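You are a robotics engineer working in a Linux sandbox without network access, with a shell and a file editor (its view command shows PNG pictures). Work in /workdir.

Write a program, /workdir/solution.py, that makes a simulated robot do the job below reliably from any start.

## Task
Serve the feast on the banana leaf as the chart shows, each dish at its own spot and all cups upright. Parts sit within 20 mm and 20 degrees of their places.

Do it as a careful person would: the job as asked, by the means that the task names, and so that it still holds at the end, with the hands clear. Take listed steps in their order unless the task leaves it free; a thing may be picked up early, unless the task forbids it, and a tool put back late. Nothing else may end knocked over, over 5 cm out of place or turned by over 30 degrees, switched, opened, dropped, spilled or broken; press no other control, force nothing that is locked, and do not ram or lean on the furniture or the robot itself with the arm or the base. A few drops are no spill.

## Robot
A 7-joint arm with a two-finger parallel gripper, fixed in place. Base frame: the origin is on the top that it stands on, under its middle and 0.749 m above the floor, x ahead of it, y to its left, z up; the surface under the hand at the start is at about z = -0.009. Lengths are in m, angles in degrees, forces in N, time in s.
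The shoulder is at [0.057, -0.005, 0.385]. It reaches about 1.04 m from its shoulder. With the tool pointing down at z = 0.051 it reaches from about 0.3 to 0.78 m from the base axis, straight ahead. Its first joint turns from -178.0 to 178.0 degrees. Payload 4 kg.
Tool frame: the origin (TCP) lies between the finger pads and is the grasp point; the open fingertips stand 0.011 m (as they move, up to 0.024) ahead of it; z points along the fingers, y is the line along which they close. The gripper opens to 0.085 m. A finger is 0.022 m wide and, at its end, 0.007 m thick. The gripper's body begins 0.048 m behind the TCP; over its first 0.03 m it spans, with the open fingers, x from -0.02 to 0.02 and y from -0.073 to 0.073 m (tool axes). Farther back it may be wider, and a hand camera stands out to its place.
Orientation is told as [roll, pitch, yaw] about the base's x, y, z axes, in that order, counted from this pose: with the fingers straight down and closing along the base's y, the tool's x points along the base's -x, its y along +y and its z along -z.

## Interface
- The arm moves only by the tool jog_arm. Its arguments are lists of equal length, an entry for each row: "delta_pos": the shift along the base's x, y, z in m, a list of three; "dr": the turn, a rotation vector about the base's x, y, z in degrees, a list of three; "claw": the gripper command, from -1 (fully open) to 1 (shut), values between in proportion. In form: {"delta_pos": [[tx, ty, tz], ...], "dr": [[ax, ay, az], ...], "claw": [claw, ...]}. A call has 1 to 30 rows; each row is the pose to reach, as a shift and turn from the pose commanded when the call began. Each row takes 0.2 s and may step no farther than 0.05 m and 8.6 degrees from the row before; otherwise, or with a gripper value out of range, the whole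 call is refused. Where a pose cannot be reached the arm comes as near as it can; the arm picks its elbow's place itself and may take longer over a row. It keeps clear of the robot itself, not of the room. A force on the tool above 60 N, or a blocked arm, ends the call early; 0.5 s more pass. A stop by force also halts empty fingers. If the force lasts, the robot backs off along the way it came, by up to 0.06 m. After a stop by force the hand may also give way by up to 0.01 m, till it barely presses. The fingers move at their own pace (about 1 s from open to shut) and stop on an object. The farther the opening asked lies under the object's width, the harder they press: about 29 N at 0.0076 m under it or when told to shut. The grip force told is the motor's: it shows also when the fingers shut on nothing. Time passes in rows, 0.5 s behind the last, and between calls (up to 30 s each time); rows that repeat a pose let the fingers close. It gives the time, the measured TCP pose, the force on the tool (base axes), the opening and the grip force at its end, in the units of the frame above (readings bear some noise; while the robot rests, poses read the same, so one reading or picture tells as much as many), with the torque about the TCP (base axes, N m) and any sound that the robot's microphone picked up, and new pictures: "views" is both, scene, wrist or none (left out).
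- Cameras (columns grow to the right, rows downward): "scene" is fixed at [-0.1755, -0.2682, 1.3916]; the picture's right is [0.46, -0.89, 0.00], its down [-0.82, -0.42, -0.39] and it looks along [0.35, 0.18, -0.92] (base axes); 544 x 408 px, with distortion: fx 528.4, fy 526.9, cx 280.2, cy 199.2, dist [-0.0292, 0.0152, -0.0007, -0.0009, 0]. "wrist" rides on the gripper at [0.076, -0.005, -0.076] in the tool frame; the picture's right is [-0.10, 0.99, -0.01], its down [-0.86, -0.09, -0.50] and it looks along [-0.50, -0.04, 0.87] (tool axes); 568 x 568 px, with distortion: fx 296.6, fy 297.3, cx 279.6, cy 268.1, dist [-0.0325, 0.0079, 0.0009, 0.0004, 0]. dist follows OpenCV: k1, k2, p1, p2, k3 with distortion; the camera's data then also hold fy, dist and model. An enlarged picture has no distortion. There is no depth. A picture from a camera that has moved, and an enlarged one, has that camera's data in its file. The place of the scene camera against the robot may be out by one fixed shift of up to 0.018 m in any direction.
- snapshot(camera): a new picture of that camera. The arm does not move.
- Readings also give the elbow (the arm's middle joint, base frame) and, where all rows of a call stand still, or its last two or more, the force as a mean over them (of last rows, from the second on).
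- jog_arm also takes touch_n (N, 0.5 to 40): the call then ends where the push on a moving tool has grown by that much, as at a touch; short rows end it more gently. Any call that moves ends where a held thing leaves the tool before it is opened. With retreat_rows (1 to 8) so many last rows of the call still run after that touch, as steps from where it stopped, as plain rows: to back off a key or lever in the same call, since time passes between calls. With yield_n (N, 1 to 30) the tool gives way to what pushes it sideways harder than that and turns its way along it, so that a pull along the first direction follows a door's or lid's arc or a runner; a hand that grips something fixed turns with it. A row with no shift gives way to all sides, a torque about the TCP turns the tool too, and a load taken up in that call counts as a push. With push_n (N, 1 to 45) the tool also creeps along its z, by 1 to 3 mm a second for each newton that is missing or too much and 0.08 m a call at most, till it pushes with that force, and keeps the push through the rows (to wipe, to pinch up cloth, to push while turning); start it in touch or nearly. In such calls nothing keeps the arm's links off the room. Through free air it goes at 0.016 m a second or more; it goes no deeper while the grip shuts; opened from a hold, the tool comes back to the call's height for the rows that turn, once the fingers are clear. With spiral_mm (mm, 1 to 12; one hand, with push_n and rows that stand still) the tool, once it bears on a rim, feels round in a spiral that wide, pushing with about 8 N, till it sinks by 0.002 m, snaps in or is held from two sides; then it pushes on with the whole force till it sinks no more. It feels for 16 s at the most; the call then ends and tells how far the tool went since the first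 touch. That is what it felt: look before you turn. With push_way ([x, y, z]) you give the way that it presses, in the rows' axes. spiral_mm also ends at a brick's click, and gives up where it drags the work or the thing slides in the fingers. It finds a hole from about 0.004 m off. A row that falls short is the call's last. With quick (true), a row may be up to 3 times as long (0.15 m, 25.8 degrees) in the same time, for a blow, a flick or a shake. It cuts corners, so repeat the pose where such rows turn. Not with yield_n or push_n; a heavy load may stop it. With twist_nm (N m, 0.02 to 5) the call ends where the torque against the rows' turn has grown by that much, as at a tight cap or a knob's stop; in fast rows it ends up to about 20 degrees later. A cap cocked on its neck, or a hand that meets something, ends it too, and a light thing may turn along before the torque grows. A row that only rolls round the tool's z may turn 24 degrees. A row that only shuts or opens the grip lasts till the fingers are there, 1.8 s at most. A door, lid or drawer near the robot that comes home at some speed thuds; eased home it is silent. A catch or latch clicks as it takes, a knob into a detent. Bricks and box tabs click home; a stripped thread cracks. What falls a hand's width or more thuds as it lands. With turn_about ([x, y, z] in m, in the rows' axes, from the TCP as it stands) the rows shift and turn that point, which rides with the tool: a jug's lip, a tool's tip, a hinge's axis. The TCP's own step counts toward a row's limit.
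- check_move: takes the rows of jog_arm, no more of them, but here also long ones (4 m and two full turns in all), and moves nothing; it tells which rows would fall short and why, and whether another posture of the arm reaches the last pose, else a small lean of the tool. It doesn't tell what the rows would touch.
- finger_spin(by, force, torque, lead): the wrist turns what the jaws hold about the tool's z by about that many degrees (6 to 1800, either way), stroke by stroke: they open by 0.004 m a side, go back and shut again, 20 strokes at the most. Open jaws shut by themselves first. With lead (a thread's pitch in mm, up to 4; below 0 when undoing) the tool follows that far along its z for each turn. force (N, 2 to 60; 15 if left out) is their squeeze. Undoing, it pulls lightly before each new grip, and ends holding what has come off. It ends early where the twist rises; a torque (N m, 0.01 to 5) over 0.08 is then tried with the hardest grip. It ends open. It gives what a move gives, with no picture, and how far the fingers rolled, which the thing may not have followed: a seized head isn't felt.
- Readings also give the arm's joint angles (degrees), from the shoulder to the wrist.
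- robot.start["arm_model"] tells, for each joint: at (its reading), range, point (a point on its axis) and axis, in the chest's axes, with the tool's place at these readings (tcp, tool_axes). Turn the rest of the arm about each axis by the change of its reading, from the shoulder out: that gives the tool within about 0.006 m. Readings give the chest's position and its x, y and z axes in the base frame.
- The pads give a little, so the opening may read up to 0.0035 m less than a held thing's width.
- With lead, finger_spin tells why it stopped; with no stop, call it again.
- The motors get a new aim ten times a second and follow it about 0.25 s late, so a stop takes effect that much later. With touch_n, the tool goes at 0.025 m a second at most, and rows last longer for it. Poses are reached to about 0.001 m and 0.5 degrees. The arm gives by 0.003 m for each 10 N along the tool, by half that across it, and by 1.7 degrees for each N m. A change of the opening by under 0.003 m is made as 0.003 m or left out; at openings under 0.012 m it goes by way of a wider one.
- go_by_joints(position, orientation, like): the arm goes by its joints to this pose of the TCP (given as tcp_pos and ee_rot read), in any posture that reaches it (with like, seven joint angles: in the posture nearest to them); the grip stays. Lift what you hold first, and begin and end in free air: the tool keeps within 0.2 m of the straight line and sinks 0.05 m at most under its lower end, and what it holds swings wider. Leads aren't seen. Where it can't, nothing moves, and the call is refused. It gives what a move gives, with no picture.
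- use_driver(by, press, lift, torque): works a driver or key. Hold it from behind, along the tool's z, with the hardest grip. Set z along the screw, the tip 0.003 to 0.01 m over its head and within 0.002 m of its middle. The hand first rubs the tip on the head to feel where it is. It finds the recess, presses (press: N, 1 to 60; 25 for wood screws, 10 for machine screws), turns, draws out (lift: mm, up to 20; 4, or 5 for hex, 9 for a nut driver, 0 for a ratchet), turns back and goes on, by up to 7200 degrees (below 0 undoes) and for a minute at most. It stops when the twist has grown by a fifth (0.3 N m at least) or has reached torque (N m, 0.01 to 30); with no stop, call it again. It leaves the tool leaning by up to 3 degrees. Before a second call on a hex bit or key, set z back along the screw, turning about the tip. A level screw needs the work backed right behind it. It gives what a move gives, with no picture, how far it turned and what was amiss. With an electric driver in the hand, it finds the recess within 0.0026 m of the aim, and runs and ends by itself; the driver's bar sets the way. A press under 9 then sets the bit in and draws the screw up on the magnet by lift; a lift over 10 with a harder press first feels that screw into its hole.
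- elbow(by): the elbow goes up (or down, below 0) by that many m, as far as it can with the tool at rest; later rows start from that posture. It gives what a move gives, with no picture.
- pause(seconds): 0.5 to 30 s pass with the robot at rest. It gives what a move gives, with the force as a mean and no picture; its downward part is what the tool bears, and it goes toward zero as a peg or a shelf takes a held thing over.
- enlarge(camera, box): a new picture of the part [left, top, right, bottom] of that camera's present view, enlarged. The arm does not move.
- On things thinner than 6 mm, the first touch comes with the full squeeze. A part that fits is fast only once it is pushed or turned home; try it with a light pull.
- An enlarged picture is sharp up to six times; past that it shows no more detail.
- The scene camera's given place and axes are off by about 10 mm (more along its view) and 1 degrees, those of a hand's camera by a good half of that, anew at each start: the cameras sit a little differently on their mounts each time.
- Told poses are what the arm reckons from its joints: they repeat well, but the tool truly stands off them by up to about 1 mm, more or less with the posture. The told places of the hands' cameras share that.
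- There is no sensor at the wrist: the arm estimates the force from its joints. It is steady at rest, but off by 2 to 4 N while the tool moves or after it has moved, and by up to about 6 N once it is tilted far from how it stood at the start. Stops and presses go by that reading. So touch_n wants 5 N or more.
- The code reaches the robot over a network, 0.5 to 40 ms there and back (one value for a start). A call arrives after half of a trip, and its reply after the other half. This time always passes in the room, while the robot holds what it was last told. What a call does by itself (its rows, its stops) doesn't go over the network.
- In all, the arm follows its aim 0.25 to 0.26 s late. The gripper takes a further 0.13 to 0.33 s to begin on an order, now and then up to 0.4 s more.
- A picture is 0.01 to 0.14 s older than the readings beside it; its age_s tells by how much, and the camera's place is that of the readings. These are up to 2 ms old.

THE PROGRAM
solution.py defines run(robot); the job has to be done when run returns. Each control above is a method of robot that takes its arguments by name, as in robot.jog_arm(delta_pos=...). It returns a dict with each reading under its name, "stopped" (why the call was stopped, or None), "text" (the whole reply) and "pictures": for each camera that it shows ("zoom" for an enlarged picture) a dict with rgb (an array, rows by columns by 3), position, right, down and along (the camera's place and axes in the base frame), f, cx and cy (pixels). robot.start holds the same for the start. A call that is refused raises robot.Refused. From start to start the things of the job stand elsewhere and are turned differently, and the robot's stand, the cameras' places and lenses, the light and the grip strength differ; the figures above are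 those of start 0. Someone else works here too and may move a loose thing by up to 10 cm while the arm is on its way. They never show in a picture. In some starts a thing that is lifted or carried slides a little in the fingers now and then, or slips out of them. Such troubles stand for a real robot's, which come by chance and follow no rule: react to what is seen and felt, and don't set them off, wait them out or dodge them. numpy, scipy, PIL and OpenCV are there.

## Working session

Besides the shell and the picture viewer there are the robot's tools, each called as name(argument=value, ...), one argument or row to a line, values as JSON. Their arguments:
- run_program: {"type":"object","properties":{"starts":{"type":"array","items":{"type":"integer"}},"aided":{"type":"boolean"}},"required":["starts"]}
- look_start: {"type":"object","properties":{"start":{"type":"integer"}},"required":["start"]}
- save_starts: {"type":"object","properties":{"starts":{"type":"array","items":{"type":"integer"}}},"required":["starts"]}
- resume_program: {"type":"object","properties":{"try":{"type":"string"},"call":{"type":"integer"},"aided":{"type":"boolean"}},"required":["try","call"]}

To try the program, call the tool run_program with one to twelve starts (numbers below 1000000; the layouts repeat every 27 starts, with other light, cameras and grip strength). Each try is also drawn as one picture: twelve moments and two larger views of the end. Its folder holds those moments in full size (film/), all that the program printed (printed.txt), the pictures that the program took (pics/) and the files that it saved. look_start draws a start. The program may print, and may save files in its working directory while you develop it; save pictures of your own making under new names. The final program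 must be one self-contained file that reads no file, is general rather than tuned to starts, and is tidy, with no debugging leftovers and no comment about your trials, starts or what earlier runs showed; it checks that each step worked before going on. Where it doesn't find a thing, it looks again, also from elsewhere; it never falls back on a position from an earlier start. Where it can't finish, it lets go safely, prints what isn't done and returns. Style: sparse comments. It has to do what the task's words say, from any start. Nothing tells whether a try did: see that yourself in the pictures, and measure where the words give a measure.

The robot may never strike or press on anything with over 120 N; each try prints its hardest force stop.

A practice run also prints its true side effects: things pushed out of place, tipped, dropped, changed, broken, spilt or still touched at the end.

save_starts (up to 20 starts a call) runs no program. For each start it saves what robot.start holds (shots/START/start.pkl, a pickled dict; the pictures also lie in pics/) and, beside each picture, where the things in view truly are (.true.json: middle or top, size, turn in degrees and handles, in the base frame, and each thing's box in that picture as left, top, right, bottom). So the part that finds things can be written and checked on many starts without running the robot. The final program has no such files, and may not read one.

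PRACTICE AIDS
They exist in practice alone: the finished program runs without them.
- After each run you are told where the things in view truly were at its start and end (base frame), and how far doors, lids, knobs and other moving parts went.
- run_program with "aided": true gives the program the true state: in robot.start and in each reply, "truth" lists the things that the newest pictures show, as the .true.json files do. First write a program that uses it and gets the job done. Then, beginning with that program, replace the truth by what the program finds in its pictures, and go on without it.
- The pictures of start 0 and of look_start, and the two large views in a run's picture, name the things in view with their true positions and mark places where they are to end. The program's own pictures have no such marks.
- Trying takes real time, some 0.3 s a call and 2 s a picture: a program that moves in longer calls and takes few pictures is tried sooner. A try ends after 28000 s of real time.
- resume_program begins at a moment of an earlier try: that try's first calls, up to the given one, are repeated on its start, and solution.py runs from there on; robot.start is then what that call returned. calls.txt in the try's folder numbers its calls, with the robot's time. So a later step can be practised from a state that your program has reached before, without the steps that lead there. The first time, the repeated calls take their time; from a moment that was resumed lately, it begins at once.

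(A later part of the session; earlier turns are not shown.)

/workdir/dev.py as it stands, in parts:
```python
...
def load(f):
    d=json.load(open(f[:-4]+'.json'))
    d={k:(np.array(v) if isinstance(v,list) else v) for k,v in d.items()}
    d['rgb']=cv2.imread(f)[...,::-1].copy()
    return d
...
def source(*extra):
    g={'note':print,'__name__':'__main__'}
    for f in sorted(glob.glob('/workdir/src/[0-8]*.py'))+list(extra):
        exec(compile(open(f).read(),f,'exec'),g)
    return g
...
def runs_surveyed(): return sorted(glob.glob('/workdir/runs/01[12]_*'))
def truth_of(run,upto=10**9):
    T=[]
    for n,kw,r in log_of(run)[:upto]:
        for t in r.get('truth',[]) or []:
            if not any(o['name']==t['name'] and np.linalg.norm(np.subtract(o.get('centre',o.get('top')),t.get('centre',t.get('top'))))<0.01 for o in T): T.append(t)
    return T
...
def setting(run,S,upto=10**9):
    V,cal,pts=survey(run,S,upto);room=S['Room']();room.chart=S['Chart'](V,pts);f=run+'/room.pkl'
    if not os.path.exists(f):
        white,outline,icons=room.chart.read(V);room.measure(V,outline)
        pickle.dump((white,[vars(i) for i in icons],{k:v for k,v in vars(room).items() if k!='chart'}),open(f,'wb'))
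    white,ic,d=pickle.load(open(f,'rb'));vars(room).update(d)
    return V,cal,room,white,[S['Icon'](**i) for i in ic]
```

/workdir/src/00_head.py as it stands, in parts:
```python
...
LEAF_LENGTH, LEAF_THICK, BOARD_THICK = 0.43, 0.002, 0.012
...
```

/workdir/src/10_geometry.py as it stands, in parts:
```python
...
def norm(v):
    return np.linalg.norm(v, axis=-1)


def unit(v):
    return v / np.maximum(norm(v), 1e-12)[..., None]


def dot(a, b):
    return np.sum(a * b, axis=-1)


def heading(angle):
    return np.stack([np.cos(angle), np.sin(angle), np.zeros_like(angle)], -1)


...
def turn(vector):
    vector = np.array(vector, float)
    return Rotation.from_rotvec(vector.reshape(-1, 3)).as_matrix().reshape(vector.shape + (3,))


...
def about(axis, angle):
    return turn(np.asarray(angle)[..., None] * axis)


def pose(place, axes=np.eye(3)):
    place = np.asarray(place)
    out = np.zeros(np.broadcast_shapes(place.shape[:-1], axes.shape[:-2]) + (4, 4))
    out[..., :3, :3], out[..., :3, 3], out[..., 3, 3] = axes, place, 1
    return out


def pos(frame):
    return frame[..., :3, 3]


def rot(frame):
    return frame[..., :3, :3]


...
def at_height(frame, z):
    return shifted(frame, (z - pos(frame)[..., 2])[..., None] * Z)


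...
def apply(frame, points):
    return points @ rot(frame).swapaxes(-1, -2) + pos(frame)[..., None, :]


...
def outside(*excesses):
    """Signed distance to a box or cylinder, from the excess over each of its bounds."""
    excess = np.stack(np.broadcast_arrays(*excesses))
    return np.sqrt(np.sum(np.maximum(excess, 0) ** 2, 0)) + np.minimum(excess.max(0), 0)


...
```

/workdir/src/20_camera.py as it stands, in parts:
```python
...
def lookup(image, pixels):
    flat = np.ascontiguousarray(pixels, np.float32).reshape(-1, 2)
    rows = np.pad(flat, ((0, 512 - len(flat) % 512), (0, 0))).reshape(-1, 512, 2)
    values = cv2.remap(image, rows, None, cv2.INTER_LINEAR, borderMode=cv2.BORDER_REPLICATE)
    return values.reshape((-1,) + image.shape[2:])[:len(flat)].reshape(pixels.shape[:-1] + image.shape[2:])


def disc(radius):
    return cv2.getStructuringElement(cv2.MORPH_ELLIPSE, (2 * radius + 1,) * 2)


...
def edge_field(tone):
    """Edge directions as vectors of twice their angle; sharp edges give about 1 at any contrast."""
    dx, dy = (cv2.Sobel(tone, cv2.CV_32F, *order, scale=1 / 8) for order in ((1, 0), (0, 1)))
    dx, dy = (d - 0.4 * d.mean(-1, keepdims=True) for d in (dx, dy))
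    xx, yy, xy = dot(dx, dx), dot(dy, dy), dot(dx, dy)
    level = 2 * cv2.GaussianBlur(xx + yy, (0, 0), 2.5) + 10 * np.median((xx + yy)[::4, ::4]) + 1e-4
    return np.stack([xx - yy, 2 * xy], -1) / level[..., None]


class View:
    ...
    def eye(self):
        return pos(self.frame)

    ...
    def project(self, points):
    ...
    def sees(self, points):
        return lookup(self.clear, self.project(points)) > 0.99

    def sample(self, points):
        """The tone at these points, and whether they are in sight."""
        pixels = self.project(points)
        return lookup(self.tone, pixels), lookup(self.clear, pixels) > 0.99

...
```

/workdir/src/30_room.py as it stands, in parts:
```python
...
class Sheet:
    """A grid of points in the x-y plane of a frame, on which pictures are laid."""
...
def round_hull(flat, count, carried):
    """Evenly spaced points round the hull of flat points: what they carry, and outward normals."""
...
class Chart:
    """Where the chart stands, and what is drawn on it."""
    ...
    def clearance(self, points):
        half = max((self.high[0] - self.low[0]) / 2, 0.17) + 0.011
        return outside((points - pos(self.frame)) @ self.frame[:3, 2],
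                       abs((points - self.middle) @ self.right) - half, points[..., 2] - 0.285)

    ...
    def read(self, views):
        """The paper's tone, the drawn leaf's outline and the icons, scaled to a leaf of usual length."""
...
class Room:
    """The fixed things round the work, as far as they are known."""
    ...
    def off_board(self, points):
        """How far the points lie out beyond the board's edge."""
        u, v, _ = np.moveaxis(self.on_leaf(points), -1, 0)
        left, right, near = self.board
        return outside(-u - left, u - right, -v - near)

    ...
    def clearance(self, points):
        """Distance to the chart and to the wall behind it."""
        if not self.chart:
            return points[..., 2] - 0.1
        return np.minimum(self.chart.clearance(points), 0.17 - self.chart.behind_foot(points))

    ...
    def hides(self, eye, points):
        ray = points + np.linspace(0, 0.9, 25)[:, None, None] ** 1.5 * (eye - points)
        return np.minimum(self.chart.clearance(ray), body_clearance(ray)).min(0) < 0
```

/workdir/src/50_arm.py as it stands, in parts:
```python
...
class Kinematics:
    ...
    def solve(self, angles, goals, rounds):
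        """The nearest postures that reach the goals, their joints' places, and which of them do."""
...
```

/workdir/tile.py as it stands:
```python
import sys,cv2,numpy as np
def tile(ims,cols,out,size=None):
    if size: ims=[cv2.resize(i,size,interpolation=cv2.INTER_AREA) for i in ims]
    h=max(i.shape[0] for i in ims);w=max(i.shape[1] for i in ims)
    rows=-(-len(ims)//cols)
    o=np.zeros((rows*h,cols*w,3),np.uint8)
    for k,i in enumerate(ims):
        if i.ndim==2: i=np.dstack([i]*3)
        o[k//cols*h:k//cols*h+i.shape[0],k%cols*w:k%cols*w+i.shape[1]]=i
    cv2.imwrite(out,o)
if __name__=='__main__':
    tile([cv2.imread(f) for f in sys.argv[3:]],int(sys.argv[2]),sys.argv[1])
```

```bash
cd /workdir
cat > src/40_dishes.py <<'E'
# ---------------------------------------------------------------- the dishes

# Form and size in mm, for a leaf of usual length.
SHAPES = {'cup': ('cup', 50.4, 50.4, 29.8), 'small cup': ('cup', 36.6, 36.6, 23.9),
          'tumbler': ('cup', 46.6, 46.6, 55.8), 'mound': ('dome', 55.8, 55.8, 36.7),
          'pappadam': ('ball', 57.7, 57.7, 19.0), 'fritter': ('ball', 39.7, 39.7, 27.9),
          'chunk': ('cube', 19.8, 19.8, 17.9), 'banana': ('spindle', 79.2, 26.8, 26.6)}

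# Name, shape, and the tones of the icon and of the food, against white paper.
MENU = [('thoran', 'cup', (0.03, 0.02, -0.1), (0, 0, 0)),
        ('curd', 'cup', (0.1, 0.1, 0.11), (0, 0, 0)),
        ('beet', 'cup', (-0.06, -0.96, -0.44), (0, 0, 0)),
        ('avial', 'cup', (0.0, -0.1, -0.99), (0, 0, 0)),
        ('beans', 'cup', (-1.12, -0.79, -1.11), (0, 0, 0)),
        ('pumpkin', 'cup', (-0.07, -0.59, -1.23), (0, 0, 0)),
        ('ginger', 'small cup', (-0.93, -1.1, -1.09), (0, 0, 0)),
        ('mango', 'small cup', (-0.15, -1.03, -1.06), (0, 0, 0)),
        ('lime', 'small cup', (-0.08, -0.21, -1.18), (0, 0, 0)),
        ('jaggery payasam', 'tumbler', (-0.65, -0.99, -1.19), (0, 0, 0)),
        ('milk payasam', 'tumbler', (0.0, -0.03, -0.06), (0, 0, 0)),
        ('rice', 'mound', (-0.05, -0.11, -0.16), (0, 0, 0)),
        ('rice', 'mound', (-0.05, -0.11, -0.16), (0, 0, 0)),
        ('pappadam', 'pappadam', (-0.02, -0.15, -0.63), (0, 0, 0)),
        ('fritter', 'fritter', (-0.79, -1.09, -1.21), (0, 0, 0)),
        ('chunk', 'chunk', (-0.1, -0.34, -0.78), (0, 0, 0)),
        ('chunk', 'chunk', (-0.1, -0.34, -0.78), (0, 0, 0)),
        ('banana', 'banana', (0.02, -0.08, -1.07), (0, 0, 0))]


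class Shape:
    """A convex body round its middle, as points on its surface."""

    def __init__(self, form, size):
        self.form, self.half = form, np.array(size) / 2
        self.radius = self.half[0]
        self.is_cup = form == 'cup'
        self.is_soft = form in ('dome', 'ball', 'spindle')
        self.period = {'cube': np.pi / 2, 'spindle': 2 * np.pi}.get(form, 0)
        ring = heading(np.arange(36) * np.pi / 18)
        sphere = np.vstack([np.cos(a) * ring + np.sin(a) * Z for a in np.linspace(-1.5, 1.5, 15)])
        self.rim = ring * (self.radius - 0.0011) + self.half * Z
        if form == 'cup':
            points = np.vstack([ring + Z, 0.96 * ring - Z])
        elif form == 'dome':
            points = np.maximum(sphere * (1, 1, 1.6) - 0.6 * Z, -1)
        elif form == 'cube':
            points = np.sign(sphere.round(6)) * 0.75 + 0.25 * sphere
        elif form == 'spindle':
            x = sphere[:, 2:]
            points = sphere[:, ::-1] * (1 - 0.12 * x * (Y + Z)) + 0.6 * x ** 2 * Y
        else:
            points = sphere
        self.points = points * self.half
        self.footprint = np.sqrt(cv2.contourArea(cv2.convexHull(self.points[:, :2].astype(np.float32))) / np.pi)

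    def distance(self, frame, points):
        x, y, z = np.moveaxis(abs((points - pos(frame)) @ rot(frame)), -1, 0)
        length, width, height = self.half
        if self.form == 'cube':
            return outside(x - length, y - width, z - height)
        return outside(np.hypot(np.maximum(x - length + width, 0), y) - width, z - height)

    def under(self, axes):
        """How far the body reaches down from its middle."""
        return -(axes[..., 2, :] @ self.points.T).min(-1)

    def postures(self, lying):
        if lying:
            return about(Z, np.arange(12) * np.pi / 12) @ about(Y, np.pi / 2)
        return about(Z, np.arange(0, self.period + 0.01, np.pi / 8)[:-1] if self.period else np.zeros(1))

    def outline(self, frame, view, count=36):
        """Points of the body along its plain edge in the view, with their normals in the picture."""
        body = self.rim if self.is_cup and not is_lying(frame) else self.points
        return round_hull(view.project(apply(frame, body)), count, body)


def is_lying(frame):
    return frame[2, 2] < 0.6


def doubled(normals):
    x, y = normals.T
    return np.c_[x * x - y * y, 2 * x * y]


def tone_gap(a, b):
    """Difference in colour, with little weight on brightness."""
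    gap = np.subtract(a, b)
    return norm(gap - 0.8 * gap.mean(-1, keepdims=True))


def edge_profiles(shape, frame, views, offsets):
    """Edge strength across the outline, and how the outline moves as the body shifts and turns."""
    strengths, slopes = [], []
    for view in views:
        body, normals = shape.outline(frame, view)
        points = apply(frame, body)
        pixels = view.project(points)
        slope = np.stack([dot(view.project(points + 1e-4 * axis) - pixels, normals) for axis in np.eye(3)], -1)
        across = normals * norm(slope)[:, None] / 1e-4
        bands = (-0.0011, 0.0011) if shape.is_cup and not is_lying(frame) else (0,)
        edges = np.mean([lookup(view.edges, pixels[:, None] + across[:, None] * (offsets + band)[:, None])
                         for band in bands], 0)
        seen = view.sees(points)
        strengths.append(dot(edges, doubled(normals)[:, None])[seen] * len(bands) ** 0.6)
        slopes.append(np.c_[unit(slope), np.cross(points - pos(frame), unit(slope))][seen])
    return np.vstack(strengths), np.vstack(slopes)


def fit_body(shape, guess, views, spread, axes=np.eye(3)):
    """The pose whose outline lies on edges in the views, and how well it does.

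    The spread says how far the guess may be out: shifts along the axes, then turns about them.
    """
    def frame_at(x):
        change = basis @ x
        return pose(pos(guess) + change[:3], turn(change[3:]) @ rot(guess))

    basis = np.kron(np.eye(2), axes) * spread
    offsets = np.linspace(-0.012, 0.012, 61)
    strength, slope = edge_profiles(shape, guess, views, offsets)
    if len(slope) < 10:
        return guess, 0.0
    grid = np.array(list(product(*(np.linspace(-1, 1, 9) * min(2, 0.008 / s) for s in spread[:3]))))
    cells = np.clip(np.searchsorted(offsets, slope @ basis[:, :3] @ grid.T), 0, len(offsets) - 1)
    merit = np.take_along_axis(cv2.blur(strength, (5, 1)), cells, 1).mean(0)
    x = np.r_[grid[np.argmax(merit - 0.005 * dot(grid, grid))], 0, 0, 0]
    for reach in (0.005, 0.004, 0.003, 0.002, 0.0015, 0.0015):
        offsets = np.linspace(-1.5, 1.5, 31) * reach
        strength, slope = edge_profiles(shape, frame_at(x), views, offsets)
        strength = strength * np.exp(-0.5 * (offsets / reach) ** 2)
        found, slope, step = offsets[strength.argmax(1)], slope @ basis, np.zeros(6)
        for _ in range(3):
            weight = np.clip(strength.max(1), 0, 0.7) / (0.001 ** 2 + (found - slope @ step) ** 2)
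            step = np.linalg.solve(slope.T * weight @ slope + np.eye(6), slope.T @ (weight * found) - x)
        x += step
    strength, _ = edge_profiles(shape, frame_at(x), views, np.linspace(-0.0006, 0.0006, 3))
    return frame_at(x), np.minimum(strength.max(1) / 0.6, 1).sum() / max(len(strength), 18) - 0.015 * x @ x


@dataclass(eq=False)
class Sighting:
    shape: Shape
    frame: np.ndarray
    merit: float
    tone: np.ndarray


class Finder:
    """Finds bodies of known shape that rest on the leaf, the board or the table."""

    def __init__(self, room, white):
        self.room, self.white = room, white

    def resting(self, shape, place, axes):
        """The pose at rest near this place, and how far it may be out."""
        astride = -0.008 < self.room.off_board(place) < shape.radius + 0.008
        ground = self.room.level - LEAF_THICK - BOARD_THICK / 2 if astride else self.room.ground(place)
        height, tilt = (0.005, 0.25) if astride else (0.0015, 0.05)
        return (at_height(pose(place, axes), ground + shape.under(axes)),
                np.array([0.02, 0.02, height, tilt, tilt, 1.0 if shape.period or is_lying(axes) else 1e-6]))

    def best_views(self, views, point):
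        sights = np.array([view.eye for view in views]) - point
        worth = unit(sights)[:, 2] ** 2 / norm(sights) * (unit(sights)[:, 2] > 0.55)
        ranked = [k for k in np.argsort(-worth)[:9] if worth[k] and views[k].sees(point[None])[0]
                  and not self.room.hides(views[k].eye, point[None])[0]]
        return [views[k] for k in ranked[:5]]

    def tone_of(self, shape, frame, views):
        tones = []
        for view in views:
            body = shape.rim if shape.is_cup else shape.outline(frame, view)[0]
            inner = body.mean(0) + np.linspace(0.2, 0.75, 5)[:, None, None] * (body - body.mean(0))
            tone, seen = view.sample(apply(frame, inner))
            if seen.mean() > 0.3:
                tones.append(np.median(tone[seen], 0) - self.white)
        return np.median(tones, 0) if tones else np.full(3, np.nan)

    def examine(self, shape, guess, spread, views):
        views = self.best_views(views, pos(guess))
        if not views:
            return None
        frame, merit = fit_body(shape, guess, views, spread)
        return Sighting(shape, frame, merit, self.tone_of(shape, frame, views))

    def hints(self, view, shapes, lying):
        """Places in one view where the edges look like one of the shapes from above."""
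        room = self.room
        height = view.eye[2] - room.level - 0.02
        sheet = Sheet(pose(view.eye - height * Z), (-height,) * 2, (height,) * 2, max(height / 230, 0.001))
        tone, seen = view.sample(sheet.points)
        edges = cv2.GaussianBlur(edge_field(tone) * seen[..., None], (0, 0), 1.0)
        for shape in shapes:
            lift = shape.half[2] if shape.is_cup and not lying else 0.0
            zoom = height / (height + 0.02 - shape.half[2] - lift)
            size = int(norm(shape.half) * zoom / sheet.step) + 2
            padded, merits = np.pad(edges, ((size, size), (size, size), (0, 0))), []
            postures = shape.postures(lying)
            for axes in postures:
                flat = ((shape.rim if lift else shape.points) @ axes.T)[:, :2] * zoom / sheet.step
                cells, normals = round_hull(flat, 48, flat)
                kernel = np.zeros((2 * size + 1, 2 * size + 1, 2), np.float32)
                np.add.at(kernel, tuple((cells.T[::-1] + size).round().astype(int)), doubled(normals) / 48)
                merits.append(cv2.matchTemplate(padded, kernel, cv2.TM_CCORR))
            merit = np.max(merits, 0)
            for row, column in np.argwhere((merit == cv2.dilate(merit, disc(8))) & (merit > 0.16) & seen):
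                place = view.eye + (sheet.points[row, column] - view.eye) / zoom
                if room.off_board(place) < 0.25 and room.clearance(place) > 0 and not room.hides(view.eye, place):
                    yield merit[row, column], shape, place, postures[np.argmax([m[row, column] for m in merits])]

    def search(self, views, shapes, lying=False):
        sightings, tried = [], []
        hints = [hint for view in views for hint in self.hints(view, shapes, lying)]
        for _, shape, place, axes in sorted(hints, key=lambda hint: -hint[0]):
            earlier = [spot for kind, spot in tried if kind is shape]
            if len(earlier) > 60 or any(norm((spot - place)[:2]) < 0.006 for spot in earlier):
                continue
            tried.append((shape, place))
            for way in (0, np.pi) if shape.form == 'spindle' else (0,):
                sighting = self.examine(shape, *self.resting(shape, place, axes @ about(Z, way)), views)
                if sighting and sighting.merit > 0.25:
                    sightings.append(sighting)
        return sorted(sightings, key=lambda sighting: -sighting.merit)


E
cat > tmp/det.py <<'E'
import sys;sys.path.insert(0,'/workdir')
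from dev import *
import time
S=source();globals().update({k:v for k,v in S.items() if k[0]!='_'})
KEY={'thoran':'thoran','curd':'curd','beet':'beet','avial':'avial','fried bean':'beans','pumpkin':'pumpkin','ginger':'ginger','mango':'mango','lime':'lime','jaggery pay':'jaggery payasam','milk':'milk payasam','mound':'rice','papp':'pappadam','fritter':'fritter','chunk':'chunk','small banana':'banana'}
def nm(t): return next((v for k,v in KEY.items() if k in t['name']),None)
SH={m[0]:m[1] for m in MENU}
def one(run):
    t0=time.time();V,cal,room,white,icons=setting(run,S);T=truth_of(run)
    shapes={k:Shape(f,np.array(s)*room.scale/1000) for k,(f,*s) in SHAPES.items()};inv={v:k for k,v in shapes.items()}
    F=Finder(room,white);G=F.search(V,list(shapes.values()))
    return run,T,[(inv[g.shape],g.frame,g.merit,g.tone) for g in G],time.time()-t0
if __name__=='__main__':
    from multiprocessing import Pool
    cv2.setNumThreads(0)
    pickle.dump(Pool(2).map(one,runs_surveyed()),open('tmp/det.pkl','wb'))
E
cat > tmp/det2.py <<'E'
from det import *
A={}
for run,T,G,t in pickle.load(open('tmp/det.pkl','rb')):
    out=[];used=[]
    T=[t for t in T if nm(t)]
    for tt in T:
        c=np.array(tt['centre']);near=[g for g in G if norm(pos(g[1])-c)<0.025];used+=[id(g) for g in near]
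        own=[g for g in near if g[0]==SH[nm(tt)]];oth=[g for g in near if g[0]!=SH[nm(tt)]]
        if not own: out.append(('MISSING',nm(tt),tt['tilt']));continue
        g=own[0];e=(pos(g[1])-c)*1000;tilt=np.degrees(np.arccos(g[1][2,2]))
        A.setdefault(nm(tt),[]).append([g[2],max([o[2] for o in oth]+[0]),norm(e[:2]),e[2],tilt-tt['tilt'],*g[3]])
        if g[2]<0.6 or norm(e)>3.5 or abs(tilt-tt['tilt'])>6: out.append((nm(tt),round(g[2],2),e.round(1).tolist(),round(tilt),tt['tilt']))
    print(run[-3:],round(t),out,'extra',[(g[0],round(g[2],2)) for g in G if id(g) not in used][:6])
for k,v in A.items(): v=np.array(v);print(k.ljust(16),v.mean(0).round(2),'min',v[:,0].min().round(2),'gapmax',tone_gap(v[:,5:],v[:,5:].mean(0)).max().round(2))
E
export OMP_NUM_THREADS=1 OPENBLAS_NUM_THREADS=1; time python3 tmp/det.py && python3 tmp/det2.py | sed 's/np.float64//g'
```

```text
217 25 [('MISSING', 'milk payasam', 89)] extra [('banana', (0.97)), ('banana', (0.97)), ('chunk', (0.77)), ('banana', (0.66)), ('banana', (0.65)), ('banana', (0.64))]
229 25 [('beet', (0.94), [0.5, -0.9, -3.4], 4, 0), ('mango', (0.85), [-1.2, 0.9, -3.7], 5, 0)] extra [('banana', (0.92)), ('chunk', (0.91)), ('chunk', (0.91)), ('chunk', (0.91)), ('banana', (0.81)), ('banana', (0.74))]
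230 24 [('avial', (0.8), [-0.9, 1.1, 1.6], 8, 0), ('pumpkin', (0.92), [0.4, 0.7, -2.7], 6, 0)] extra [('banana', (0.95)), ('banana', (0.65)), ('banana', (0.61)), ('banana', (0.6)), ('banana', (0.6)), ('banana', (0.58))]
236 27 [('rice', (0.76), [3.2, 1.3, 3.1], 5, 15)] extra [('banana', (0.94)), ('banana', (0.65)), ('banana', (0.65)), ('banana', (0.64)), ('banana', (0.63)), ('banana', (0.63))]
222 24 [('beet', (0.95), [1.5, -1.9, -2.6], 3, 0), ('lime', (0.91), [-0.9, -0.2, -3.8], 3, 0)] extra [('banana', (0.96)), ('chunk', (0.74)), ('banana', (0.67)), ('banana', (0.66)), ('banana', (0.66)), ('banana', (0.66))]
223 26 [('ginger', (0.99), [-0.0, 1.3, -3.7], 1, 0), ('jaggery payasam', (0.97), [-3.0, 3.1, -0.3], 5, 0), ('milk payasam', (0.94), [-0.6, -3.1, -3.0], 5, 0)] extra [('banana', (0.84)), ('chunk', (0.76)), ('chunk', (0.76)), ('banana', (0.71)), ('banana', (0.68)), ('banana', (0.6))]
225 24 [('thoran', (0.61), [3.3, -0.3, 3.9], 5, 0), ('curd', (0.83), [0.6, 0.2, 1.5], 6, 0), ('pumpkin', (0.88), [1.1, -0.3, -3.5], 3, 0), ('MISSING', 'milk payasam', 89)] extra [('banana', (0.87)), ('tumbler', (0.68)), ('banana', (0.66)), ('banana', (0.61)), ('banana', (0.58)), ('banana', (0.58))]
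227 27 [('avial', (0.97), [2.9, -2.5, -1.1], 3, 0), ('lime', (0.98), [0.9, -3.1, -1.6], 2, 0), ('jaggery payasam', (0.99), [1.7, -3.4, -0.4], 2, 0)] extra [('chunk', (0.97)), ('chunk', (0.97)), ('chunk', (0.97)), ('banana', (0.92)), ('banana', (0.91)), ('banana', (0.74))]
231 27 [] extra [('banana', (0.98)), ('chunk', (0.78)), ('chunk', (0.78)), ('banana', (0.69)), ('banana', (0.62)), ('banana', (0.61))]
233 23 [] extra [('banana', (0.96)), ('banana', (0.94)), ('banana', (0.63)), ('banana', (0.61)), ('banana', (0.59)), ('banana', (0.59))]
239 25 [('thoran', (0.71), [0.8, 0.3, 2.3], 8, 0), ('banana', (0.93), [3.2, -1.1, 1.7], 2, 0)] extra [('tumbler', (0.64)), ('banana', (0.6)), ('banana', (0.59)), ('banana', (0.59)), ('banana', (0.58)), ('banana', (0.55))]
240 25 [('lime', (0.91), [1.3, -0.4, -3.4], 2, 0), ('MISSING', 'jaggery payasam', 89), ('rice', (0.8), [-0.7, -0.4, 1.6], 7, 14)] extra [('banana', (0.92)), ('chunk', (0.86)), ('tumbler', (0.72)), ('banana', (0.68)), ('banana', (0.68)), ('banana', (0.67))]
241 24 [('chunk', (0.8), [-1.0, 0.7, 0.5], 3, 90)] extra [('banana', (0.63)), ('banana', (0.62)), ('banana', (0.61)), ('banana', (0.6)), ('banana', (0.59)), ('banana', (0.59))]
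242 23 [('pappadam', (0.88), [1.6, -0.9, -1.8], 7, 18), ('chunk', (0.84), [-0.9, -0.5, -0.2], 7, 0), ('chunk', (0.79), [-1.8, 1.1, -2.1], 10, 0)] extra [('banana', (0.98)), ('banana', (0.59)), ('banana', (0.58)), ('banana', (0.55)), ('banana', (0.55)), ('banana', (0.54))]
thoran           [ 0.86  0.58  1.39  0.76  3.29 -0.06 -0.07 -0.17] min 0.61 gapmax 0.08
curd             [0.9  0.59 1.11 0.54 2.6  0.05 0.06 0.06] min 0.77 gapmax 0.07
beet             [ 0.96  0.63  1.55 -0.71  3.17 -0.05 -0.86 -0.34] min 0.93 gapmax 0.11
avial            [ 0.94  0.61  1.33 -0.11  3.69 -0.14 -0.22 -0.86] min 0.8 gapmax 0.12
beans            [ 0.97  0.62  1.07 -0.18  2.49 -1.07 -0.73 -1.14] min 0.92 gapmax 0.08
pumpkin          [ 0.96  0.63  1.57 -1.36  3.53 -0.18 -0.71 -1.15] min 0.88 gapmax 0.16
ginger           [ 0.97  0.67  1.21 -1.01  2.45 -0.81 -1.01 -1.04] min 0.89 gapmax 0.1
mango            [ 0.96  0.73  1.2  -0.87  2.1  -0.25 -1.1  -1.19] min 0.85 gapmax 0.13
lime             [ 0.95  0.73  1.61 -1.54  3.28 -0.13 -0.31 -1.11] min 0.91 gapmax 0.26
jaggery payasam  [ 0.98  0.51  2.33 -0.36  2.62 -0.49 -0.83 -1.08] min 0.95 gapmax 0.13
rice             [ 0.89  0.84  1.04  1.39  0.2  -0.02 -0.11 -0.14] min 0.69 gapmax 0.06
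pappadam         [ 0.98  0.87  0.91 -0.33  0.09 -0.05 -0.19 -0.61] min 0.88 gapmax 0.13
fritter          [ 0.91  0.77  0.8  -1.58  2.77 -0.7  -1.04 -1.19] min 0.83 gapmax 0.09
chunk            [ 0.84  0.14  1.01 -0.28 -1.62 -0.08 -0.28 -0.65] min 0.77 gapmax 0.09
milk payasam     [ 0.96  0.54  1.73 -0.38  2.88 -0.07 -0.15 -0.18] min 0.86 gapmax 0.07
banana           [ 0.94  0.    3.08  1.41 -0.23 -0.12 -0.23 -1.02] min 0.93 gapmax 0.05
real	3m16.574s
user	5m45.251s
sys	0m1.363s
```

```bash
cd /workdir && cat > tmp/b.py <<'E'
from det import *
ims=[]
R={r[-3:]:r for r in runs_surveyed()}
def crop(v,shape,frame,half=0.05):
    c=pos(frame);d=unit(c-v.eye);r=unit(np.cross(d,Z+0.01*X));u=np.cross(r,d)
    g=np.linspace(-half,half,240);P=c+g[None,:,None]*r-g[:,None,None]*u
    im=lookup(v.rgb,v.project(P))[...,::-1].copy()
    p=apply(frame,shape.outline(frame,v)[0])-v.eye;p=p*(norm(c-v.eye)/(p@d))[:,None]
    for a,b in zip(p@r,p@u): cv2.circle(im,(int(round(119.5+a/half*119.5)),int(round(119.5-b/half*119.5))),1,(0,0,255),-1)
    return im
if __name__=='__main__':
  for key,name in (('239','rice'),('231','rice'),('239','fritter'),('239','banana'),('241','banana'),('239','chunk')):
    run=R[key];V,cal,room,white,icons=setting(run,S);t=[t for t in truth_of(run) if nm(t)==name][0]
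    f,*s=SHAPES[SH[name]];shape=Shape(f,np.array(s)*room.scale/1000);fr=pose(t['centre'],about(Z,np.radians(t['yaw'])))
    W=[v for v in V if v.sees(apply(fr,shape.points)).all()];W.sort(key=lambda v:unit(v.eye-pos(fr))[2])
    ims+=[crop(W[k],shape,fr,0.025 if name=='chunk' else 0.05) for k in np.linspace(0,len(W)-1,6).round().astype(int)]
  tile(ims,6,'tmp/t.png')
E
python3 tmp/b.py
```

```text
(no output)
```

View /workdir/tmp/t.png

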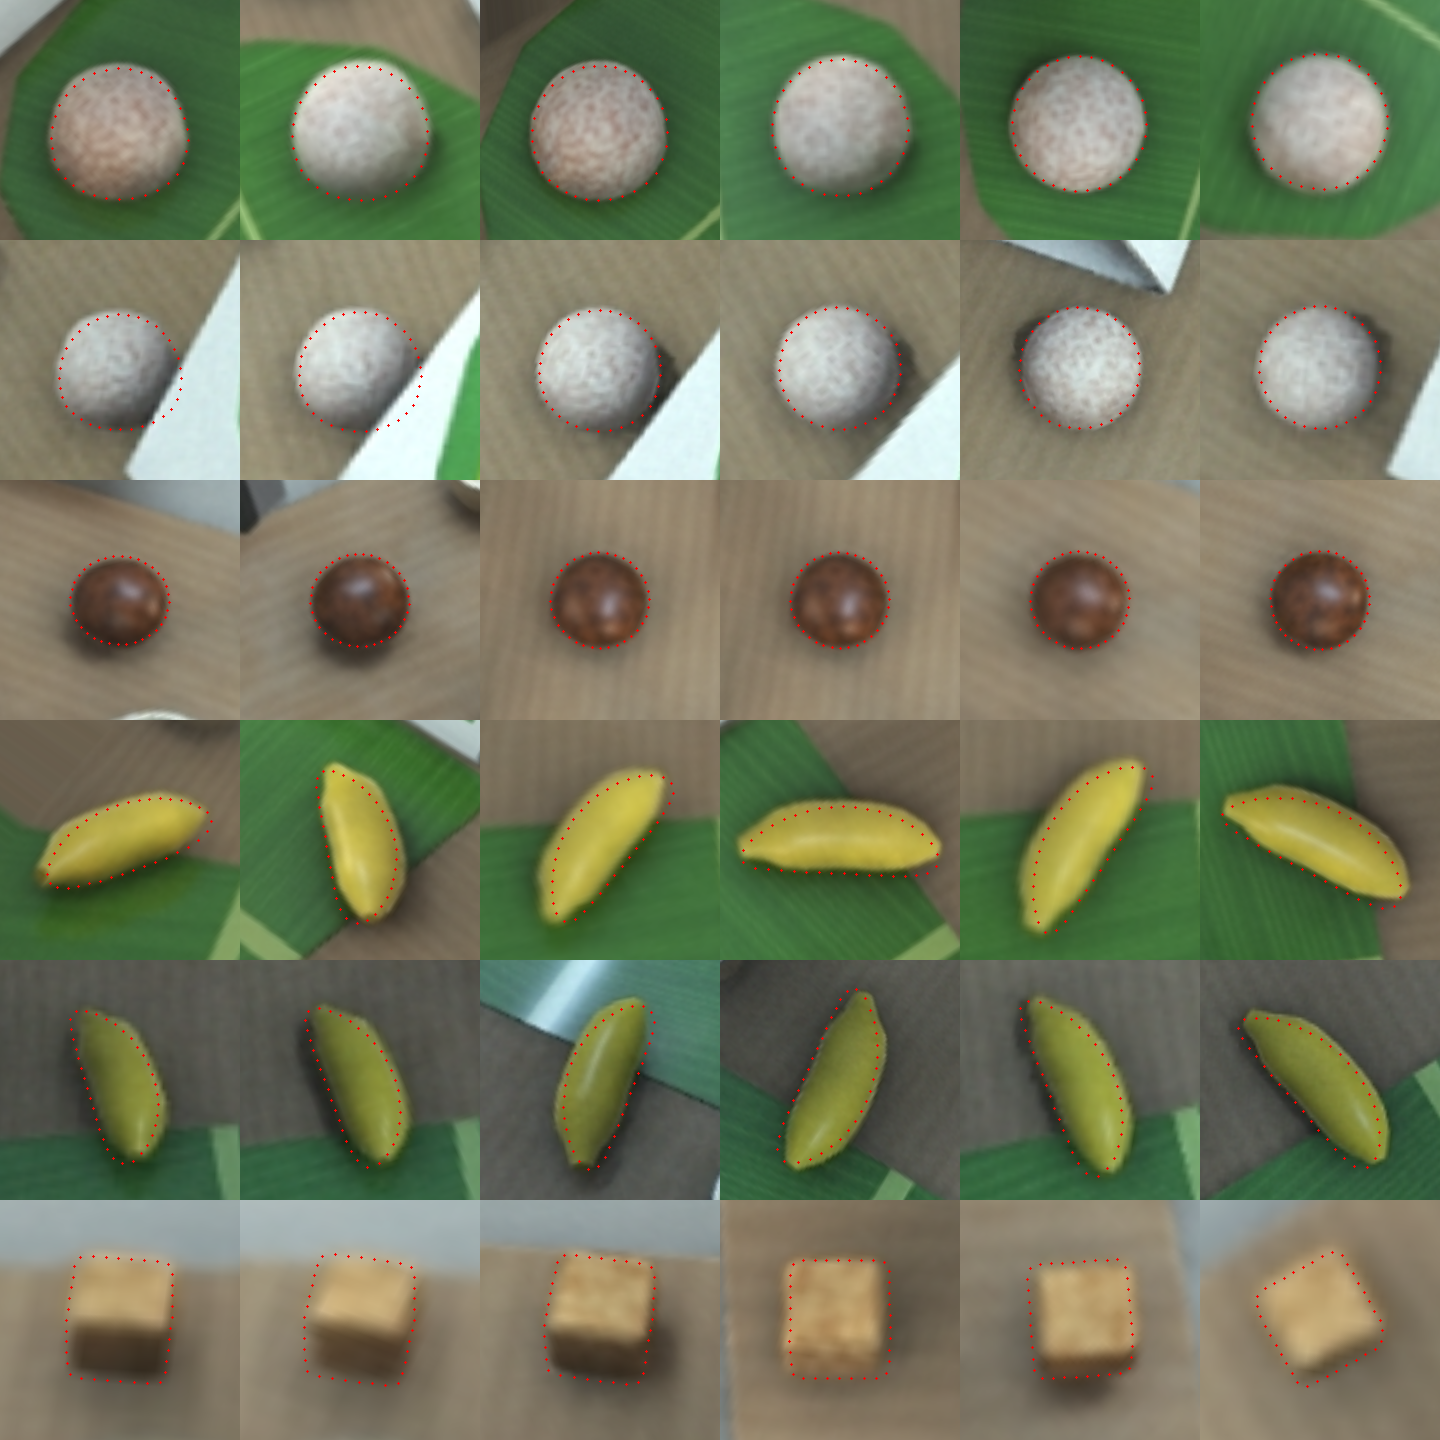

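```bash
cd /workdir && python3 - <<'E'
s=open('src/40_dishes.py').read()
T={'thoran':(-0.06,-0.07,-0.17),'curd':(0.05,0.06,0.06),'beet':(-0.05,-0.86,-0.34),'avial':(-0.14,-0.22,-0.86),'beans':(-1.07,-0.73,-1.14),'pumpkin':(-0.18,-0.71,-1.15),'ginger':(-0.81,-1.01,-1.04),'mango':(-0.25,-1.1,-1.19),'lime':(-0.13,-0.31,-1.11),'jaggery payasam':(-0.49,-0.83,-1.08),'rice':(-0.02,-0.11,-0.14),'pappadam':(-0.05,-0.19,-0.61),'fritter':(-0.7,-1.04,-1.19),'chunk':(-0.08,-0.28,-0.65),'milk payasam':(-0.07,-0.15,-0.18),'banana':(-0.12,-0.23,-1.02)}
L=s.split('\n')
for i,l in enumerate(L):
    if '(0, 0, 0))' in l: L[i]=l.replace('(0, 0, 0)',str(T[l.split("'")[1]]))
s='\n'.join(L)
s=s.replace('''        self.rim = ring * (self.radius - 0.0011) + self.half * Z
        if form == 'cup':
            points = np.vstack([ring + Z, 0.96 * ring - Z])
''','''        self.rim = None
        if form == 'cup':
            points = np.vstack([ring + Z, 0.96 * ring - Z])
            self.rim = ring * (self.radius - 0.0011) + self.half * Z
''')
s=s.replace("sphere * (1, 1, 1.6) - 0.6 * Z","sphere * (1, 1, 1.35) - 0.35 * Z")
s=s.replace('''* 0.75 + 0.25 * sphere
''','''* 0.75 + 0.25 * sphere
            self.rim = (points * (0.96, 0.96, 0) + 0.92 * Z) * self.half
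''')
s=s.replace("+ 0.6 * x ** 2 * Y","+ (0.6 * x ** 2 - 0.2) * Y")
s=s.replace("body = self.rim if self.is_cup and not is_lying(frame) else self.points\n        return round_hull(view.project(apply(frame, body)), count, body)","body = self.plain(is_lying(frame))\n        return round_hull(view.project(apply(frame, body)), count, body)")
s=s.replace('''    def outline(self''','''    def plain(self, lying):
        """The points that give the plainest edge: steel walls mirror what they stand on."""
        return self.points if lying or self.rim is None else self.rim

    def outline(self''')
s=s.replace("body = shape.rim if shape.is_cup else shape.outline(frame, view)[0]","body = shape.outline(frame, view)[0] if shape.rim is None else shape.rim")
s=s.replace("lift = shape.half[2] if shape.is_cup and not lying else 0.0\n            zoom = height / (height + 0.02 - shape.half[2] - lift)","body = shape.plain(lying)\n            zoom = height / (height + 0.02 - shape.half[2] - body[:, 2].mean())")
s=s.replace("((shape.rim if lift else shape.points) @ axes.T)","(body @ axes.T)")
s=s.replace("weight = np.clip(strength.max(1), 0, 0.7) / (0.001 ** 2","weight = WD / len(slope) * np.clip(strength.max(1), 0, 0.7) / (0.001 ** 2")
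open('src/40_dishes.py','w').write(s)
s=open('src/20_camera.py').read()
s=s.replace("[::4, ::4]) + 1e-4","[::4, ::4]) + FLOOR")
open('src/20_camera.py','w').write(s)
E
cat > tmp/c.py <<'E'
from det import *
def ev(run):
    V,cal,room,white,icons=setting(run,S);T=[t for t in truth_of(run) if nm(t) and t['tilt']<45];out={}
    shapes={k:Shape(f,np.array(s)*room.scale/1000) for k,(f,*s) in SHAPES.items()};F=Finder(room,white)
    for fl,wd in ((1e-4,40),(4e-4,15),(4e-4,40),(4e-4,100),(1e-3,40)):
        S['FLOOR']=fl;S['WD']=wd;rng=np.random.default_rng(0);o=[]
        for v in V: vars(v).pop('edges',None)
        for t in T:
            sh=shapes[SH[nm(t)]];c=np.array(t['centre']);g=F.examine(sh,*F.resting(sh,c+rng.uniform(-.004,.004,3),about(Z,np.radians(t['yaw']+rng.uniform(-10,10)))),V)
            e=(pos(g.frame)-c)*1000
            while True:
                p=apply(room.leaf,rng.uniform(-1,1,3)*(.5,.13,0))[0]
                if min(norm(p-u['centre']) for u in T)>0.06: break
            b=F.examine(sh,*F.resting(sh,p,np.eye(3)),V)
            o.append([list(SHAPES).index(SH[nm(t)]),g.merit,b.merit if b else 0,norm(e[:2]),e[2],np.degrees(np.arccos(g.frame[2,2]))-t['tilt'],t['tilt'],*g.tone])
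        out[fl,wd]=o
    return out
from multiprocessing import Pool
cv2.setNumThreads(0)
R=Pool(2).map(ev,runs_surveyed())
for k in R[0]:
    a=np.vstack([r[k] for r in R]);print(k,'merit',a[:,1].mean().round(2),np.sort(a[:,1])[:3].round(2),'false',np.sort(a[:,2])[[-30,-10,-5]].round(2),'xy',a[:,3].mean().round(2),np.sort(a[:,3])[-3:].round(1),'z',a[:,4].std().round(2),abs(a[:,4]).max().round(1),'tilt',abs(a[:,5]).mean().round(1),a[a[:,6]>10,5].round())
a=np.vstack([r[4e-4,40] for r in R])
for i,k in enumerate(SHAPES): print(k,a[a[:,0]==i,1:].mean(0).round(2),a[a[:,0]==i,1].min().round(2))
E
export OMP_NUM_THREADS=1 OPENBLAS_NUM_THREADS=1; time python3 tmp/c.py
```

```text
(0.0001, 40) merit 0.96 [0.71 0.73 0.73] false [0.19 0.23 0.25] xy 1.23 [3.4 3.8 4.1] z 0.9 3.9 tilt 1.4 [  2.  -2.   1.  -1. -18.   1.  -1.  -7.   0. -10.]
(0.0004, 15) merit 0.96 [0.7  0.72 0.72] false [0.18 0.23 0.24] xy 1.21 [3.2 3.4 3.9] z 0.79 4.3 tilt 1.0 [  1. -11.   0.  -2. -19.   0.  -2. -12.  -0. -10.]
(0.0004, 40) merit 0.96 [0.7  0.73 0.73] false [0.18 0.23 0.24] xy 1.23 [3.5 3.8 3.9] z 0.9 3.9 tilt 1.4 [  2.  -4.   1.  -1. -18.   1.  -1.  -8.   0. -10.]
(0.0004, 100) merit 0.95 [0.7  0.72 0.73] false [0.18 0.22 0.24] xy 1.26 [3.5 3.7 4.3] z 1.18 3.9 tilt 2.2 [  2.  -1.   1.  -1. -17.   1.  -1.  -5.   0. -10.]
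(0.001, 40) merit 0.96 [0.69 0.72 0.72] false [0.18 0.21 0.23] xy 1.23 [3.4 3.9 3.9] z 0.9 3.8 tilt 1.4 [  2.  -4.   1.  -1. -17.   1.  -1.  -8.   0. -10.]
cup [ 0.96  0.11  1.34 -0.39  1.22  0.85 -0.24 -0.42 -0.6 ] 0.73
small cup [ 0.98  0.12  1.31 -0.81  0.83  0.21 -0.4  -0.81 -1.12] 0.9
tumbler [ 0.98  0.08  1.54 -0.33  1.63  0.   -0.29 -0.51 -0.65] 0.93
mound [ 0.89  0.13  1.14 -0.86 -0.69  1.75 -0.02 -0.1  -0.13] 0.7
pappadam [ 0.98  0.13  0.88 -0.32 -0.26  4.86 -0.05 -0.19 -0.62] 0.88
fritter [ 0.93  0.12  0.8  -1.14  0.3   0.43 -0.7  -1.04 -1.19] 0.88
chunk [ 0.95  0.08  0.95 -0.63  0.55  0.   -0.06 -0.26 -0.62] 0.83
banana [ 0.95  0.05  0.48  0.39 -1.22  1.5  -0.11 -0.22 -1.03] 0.92
real	0m54.632s
user	1m32.610s
sys	0m2.485s
```

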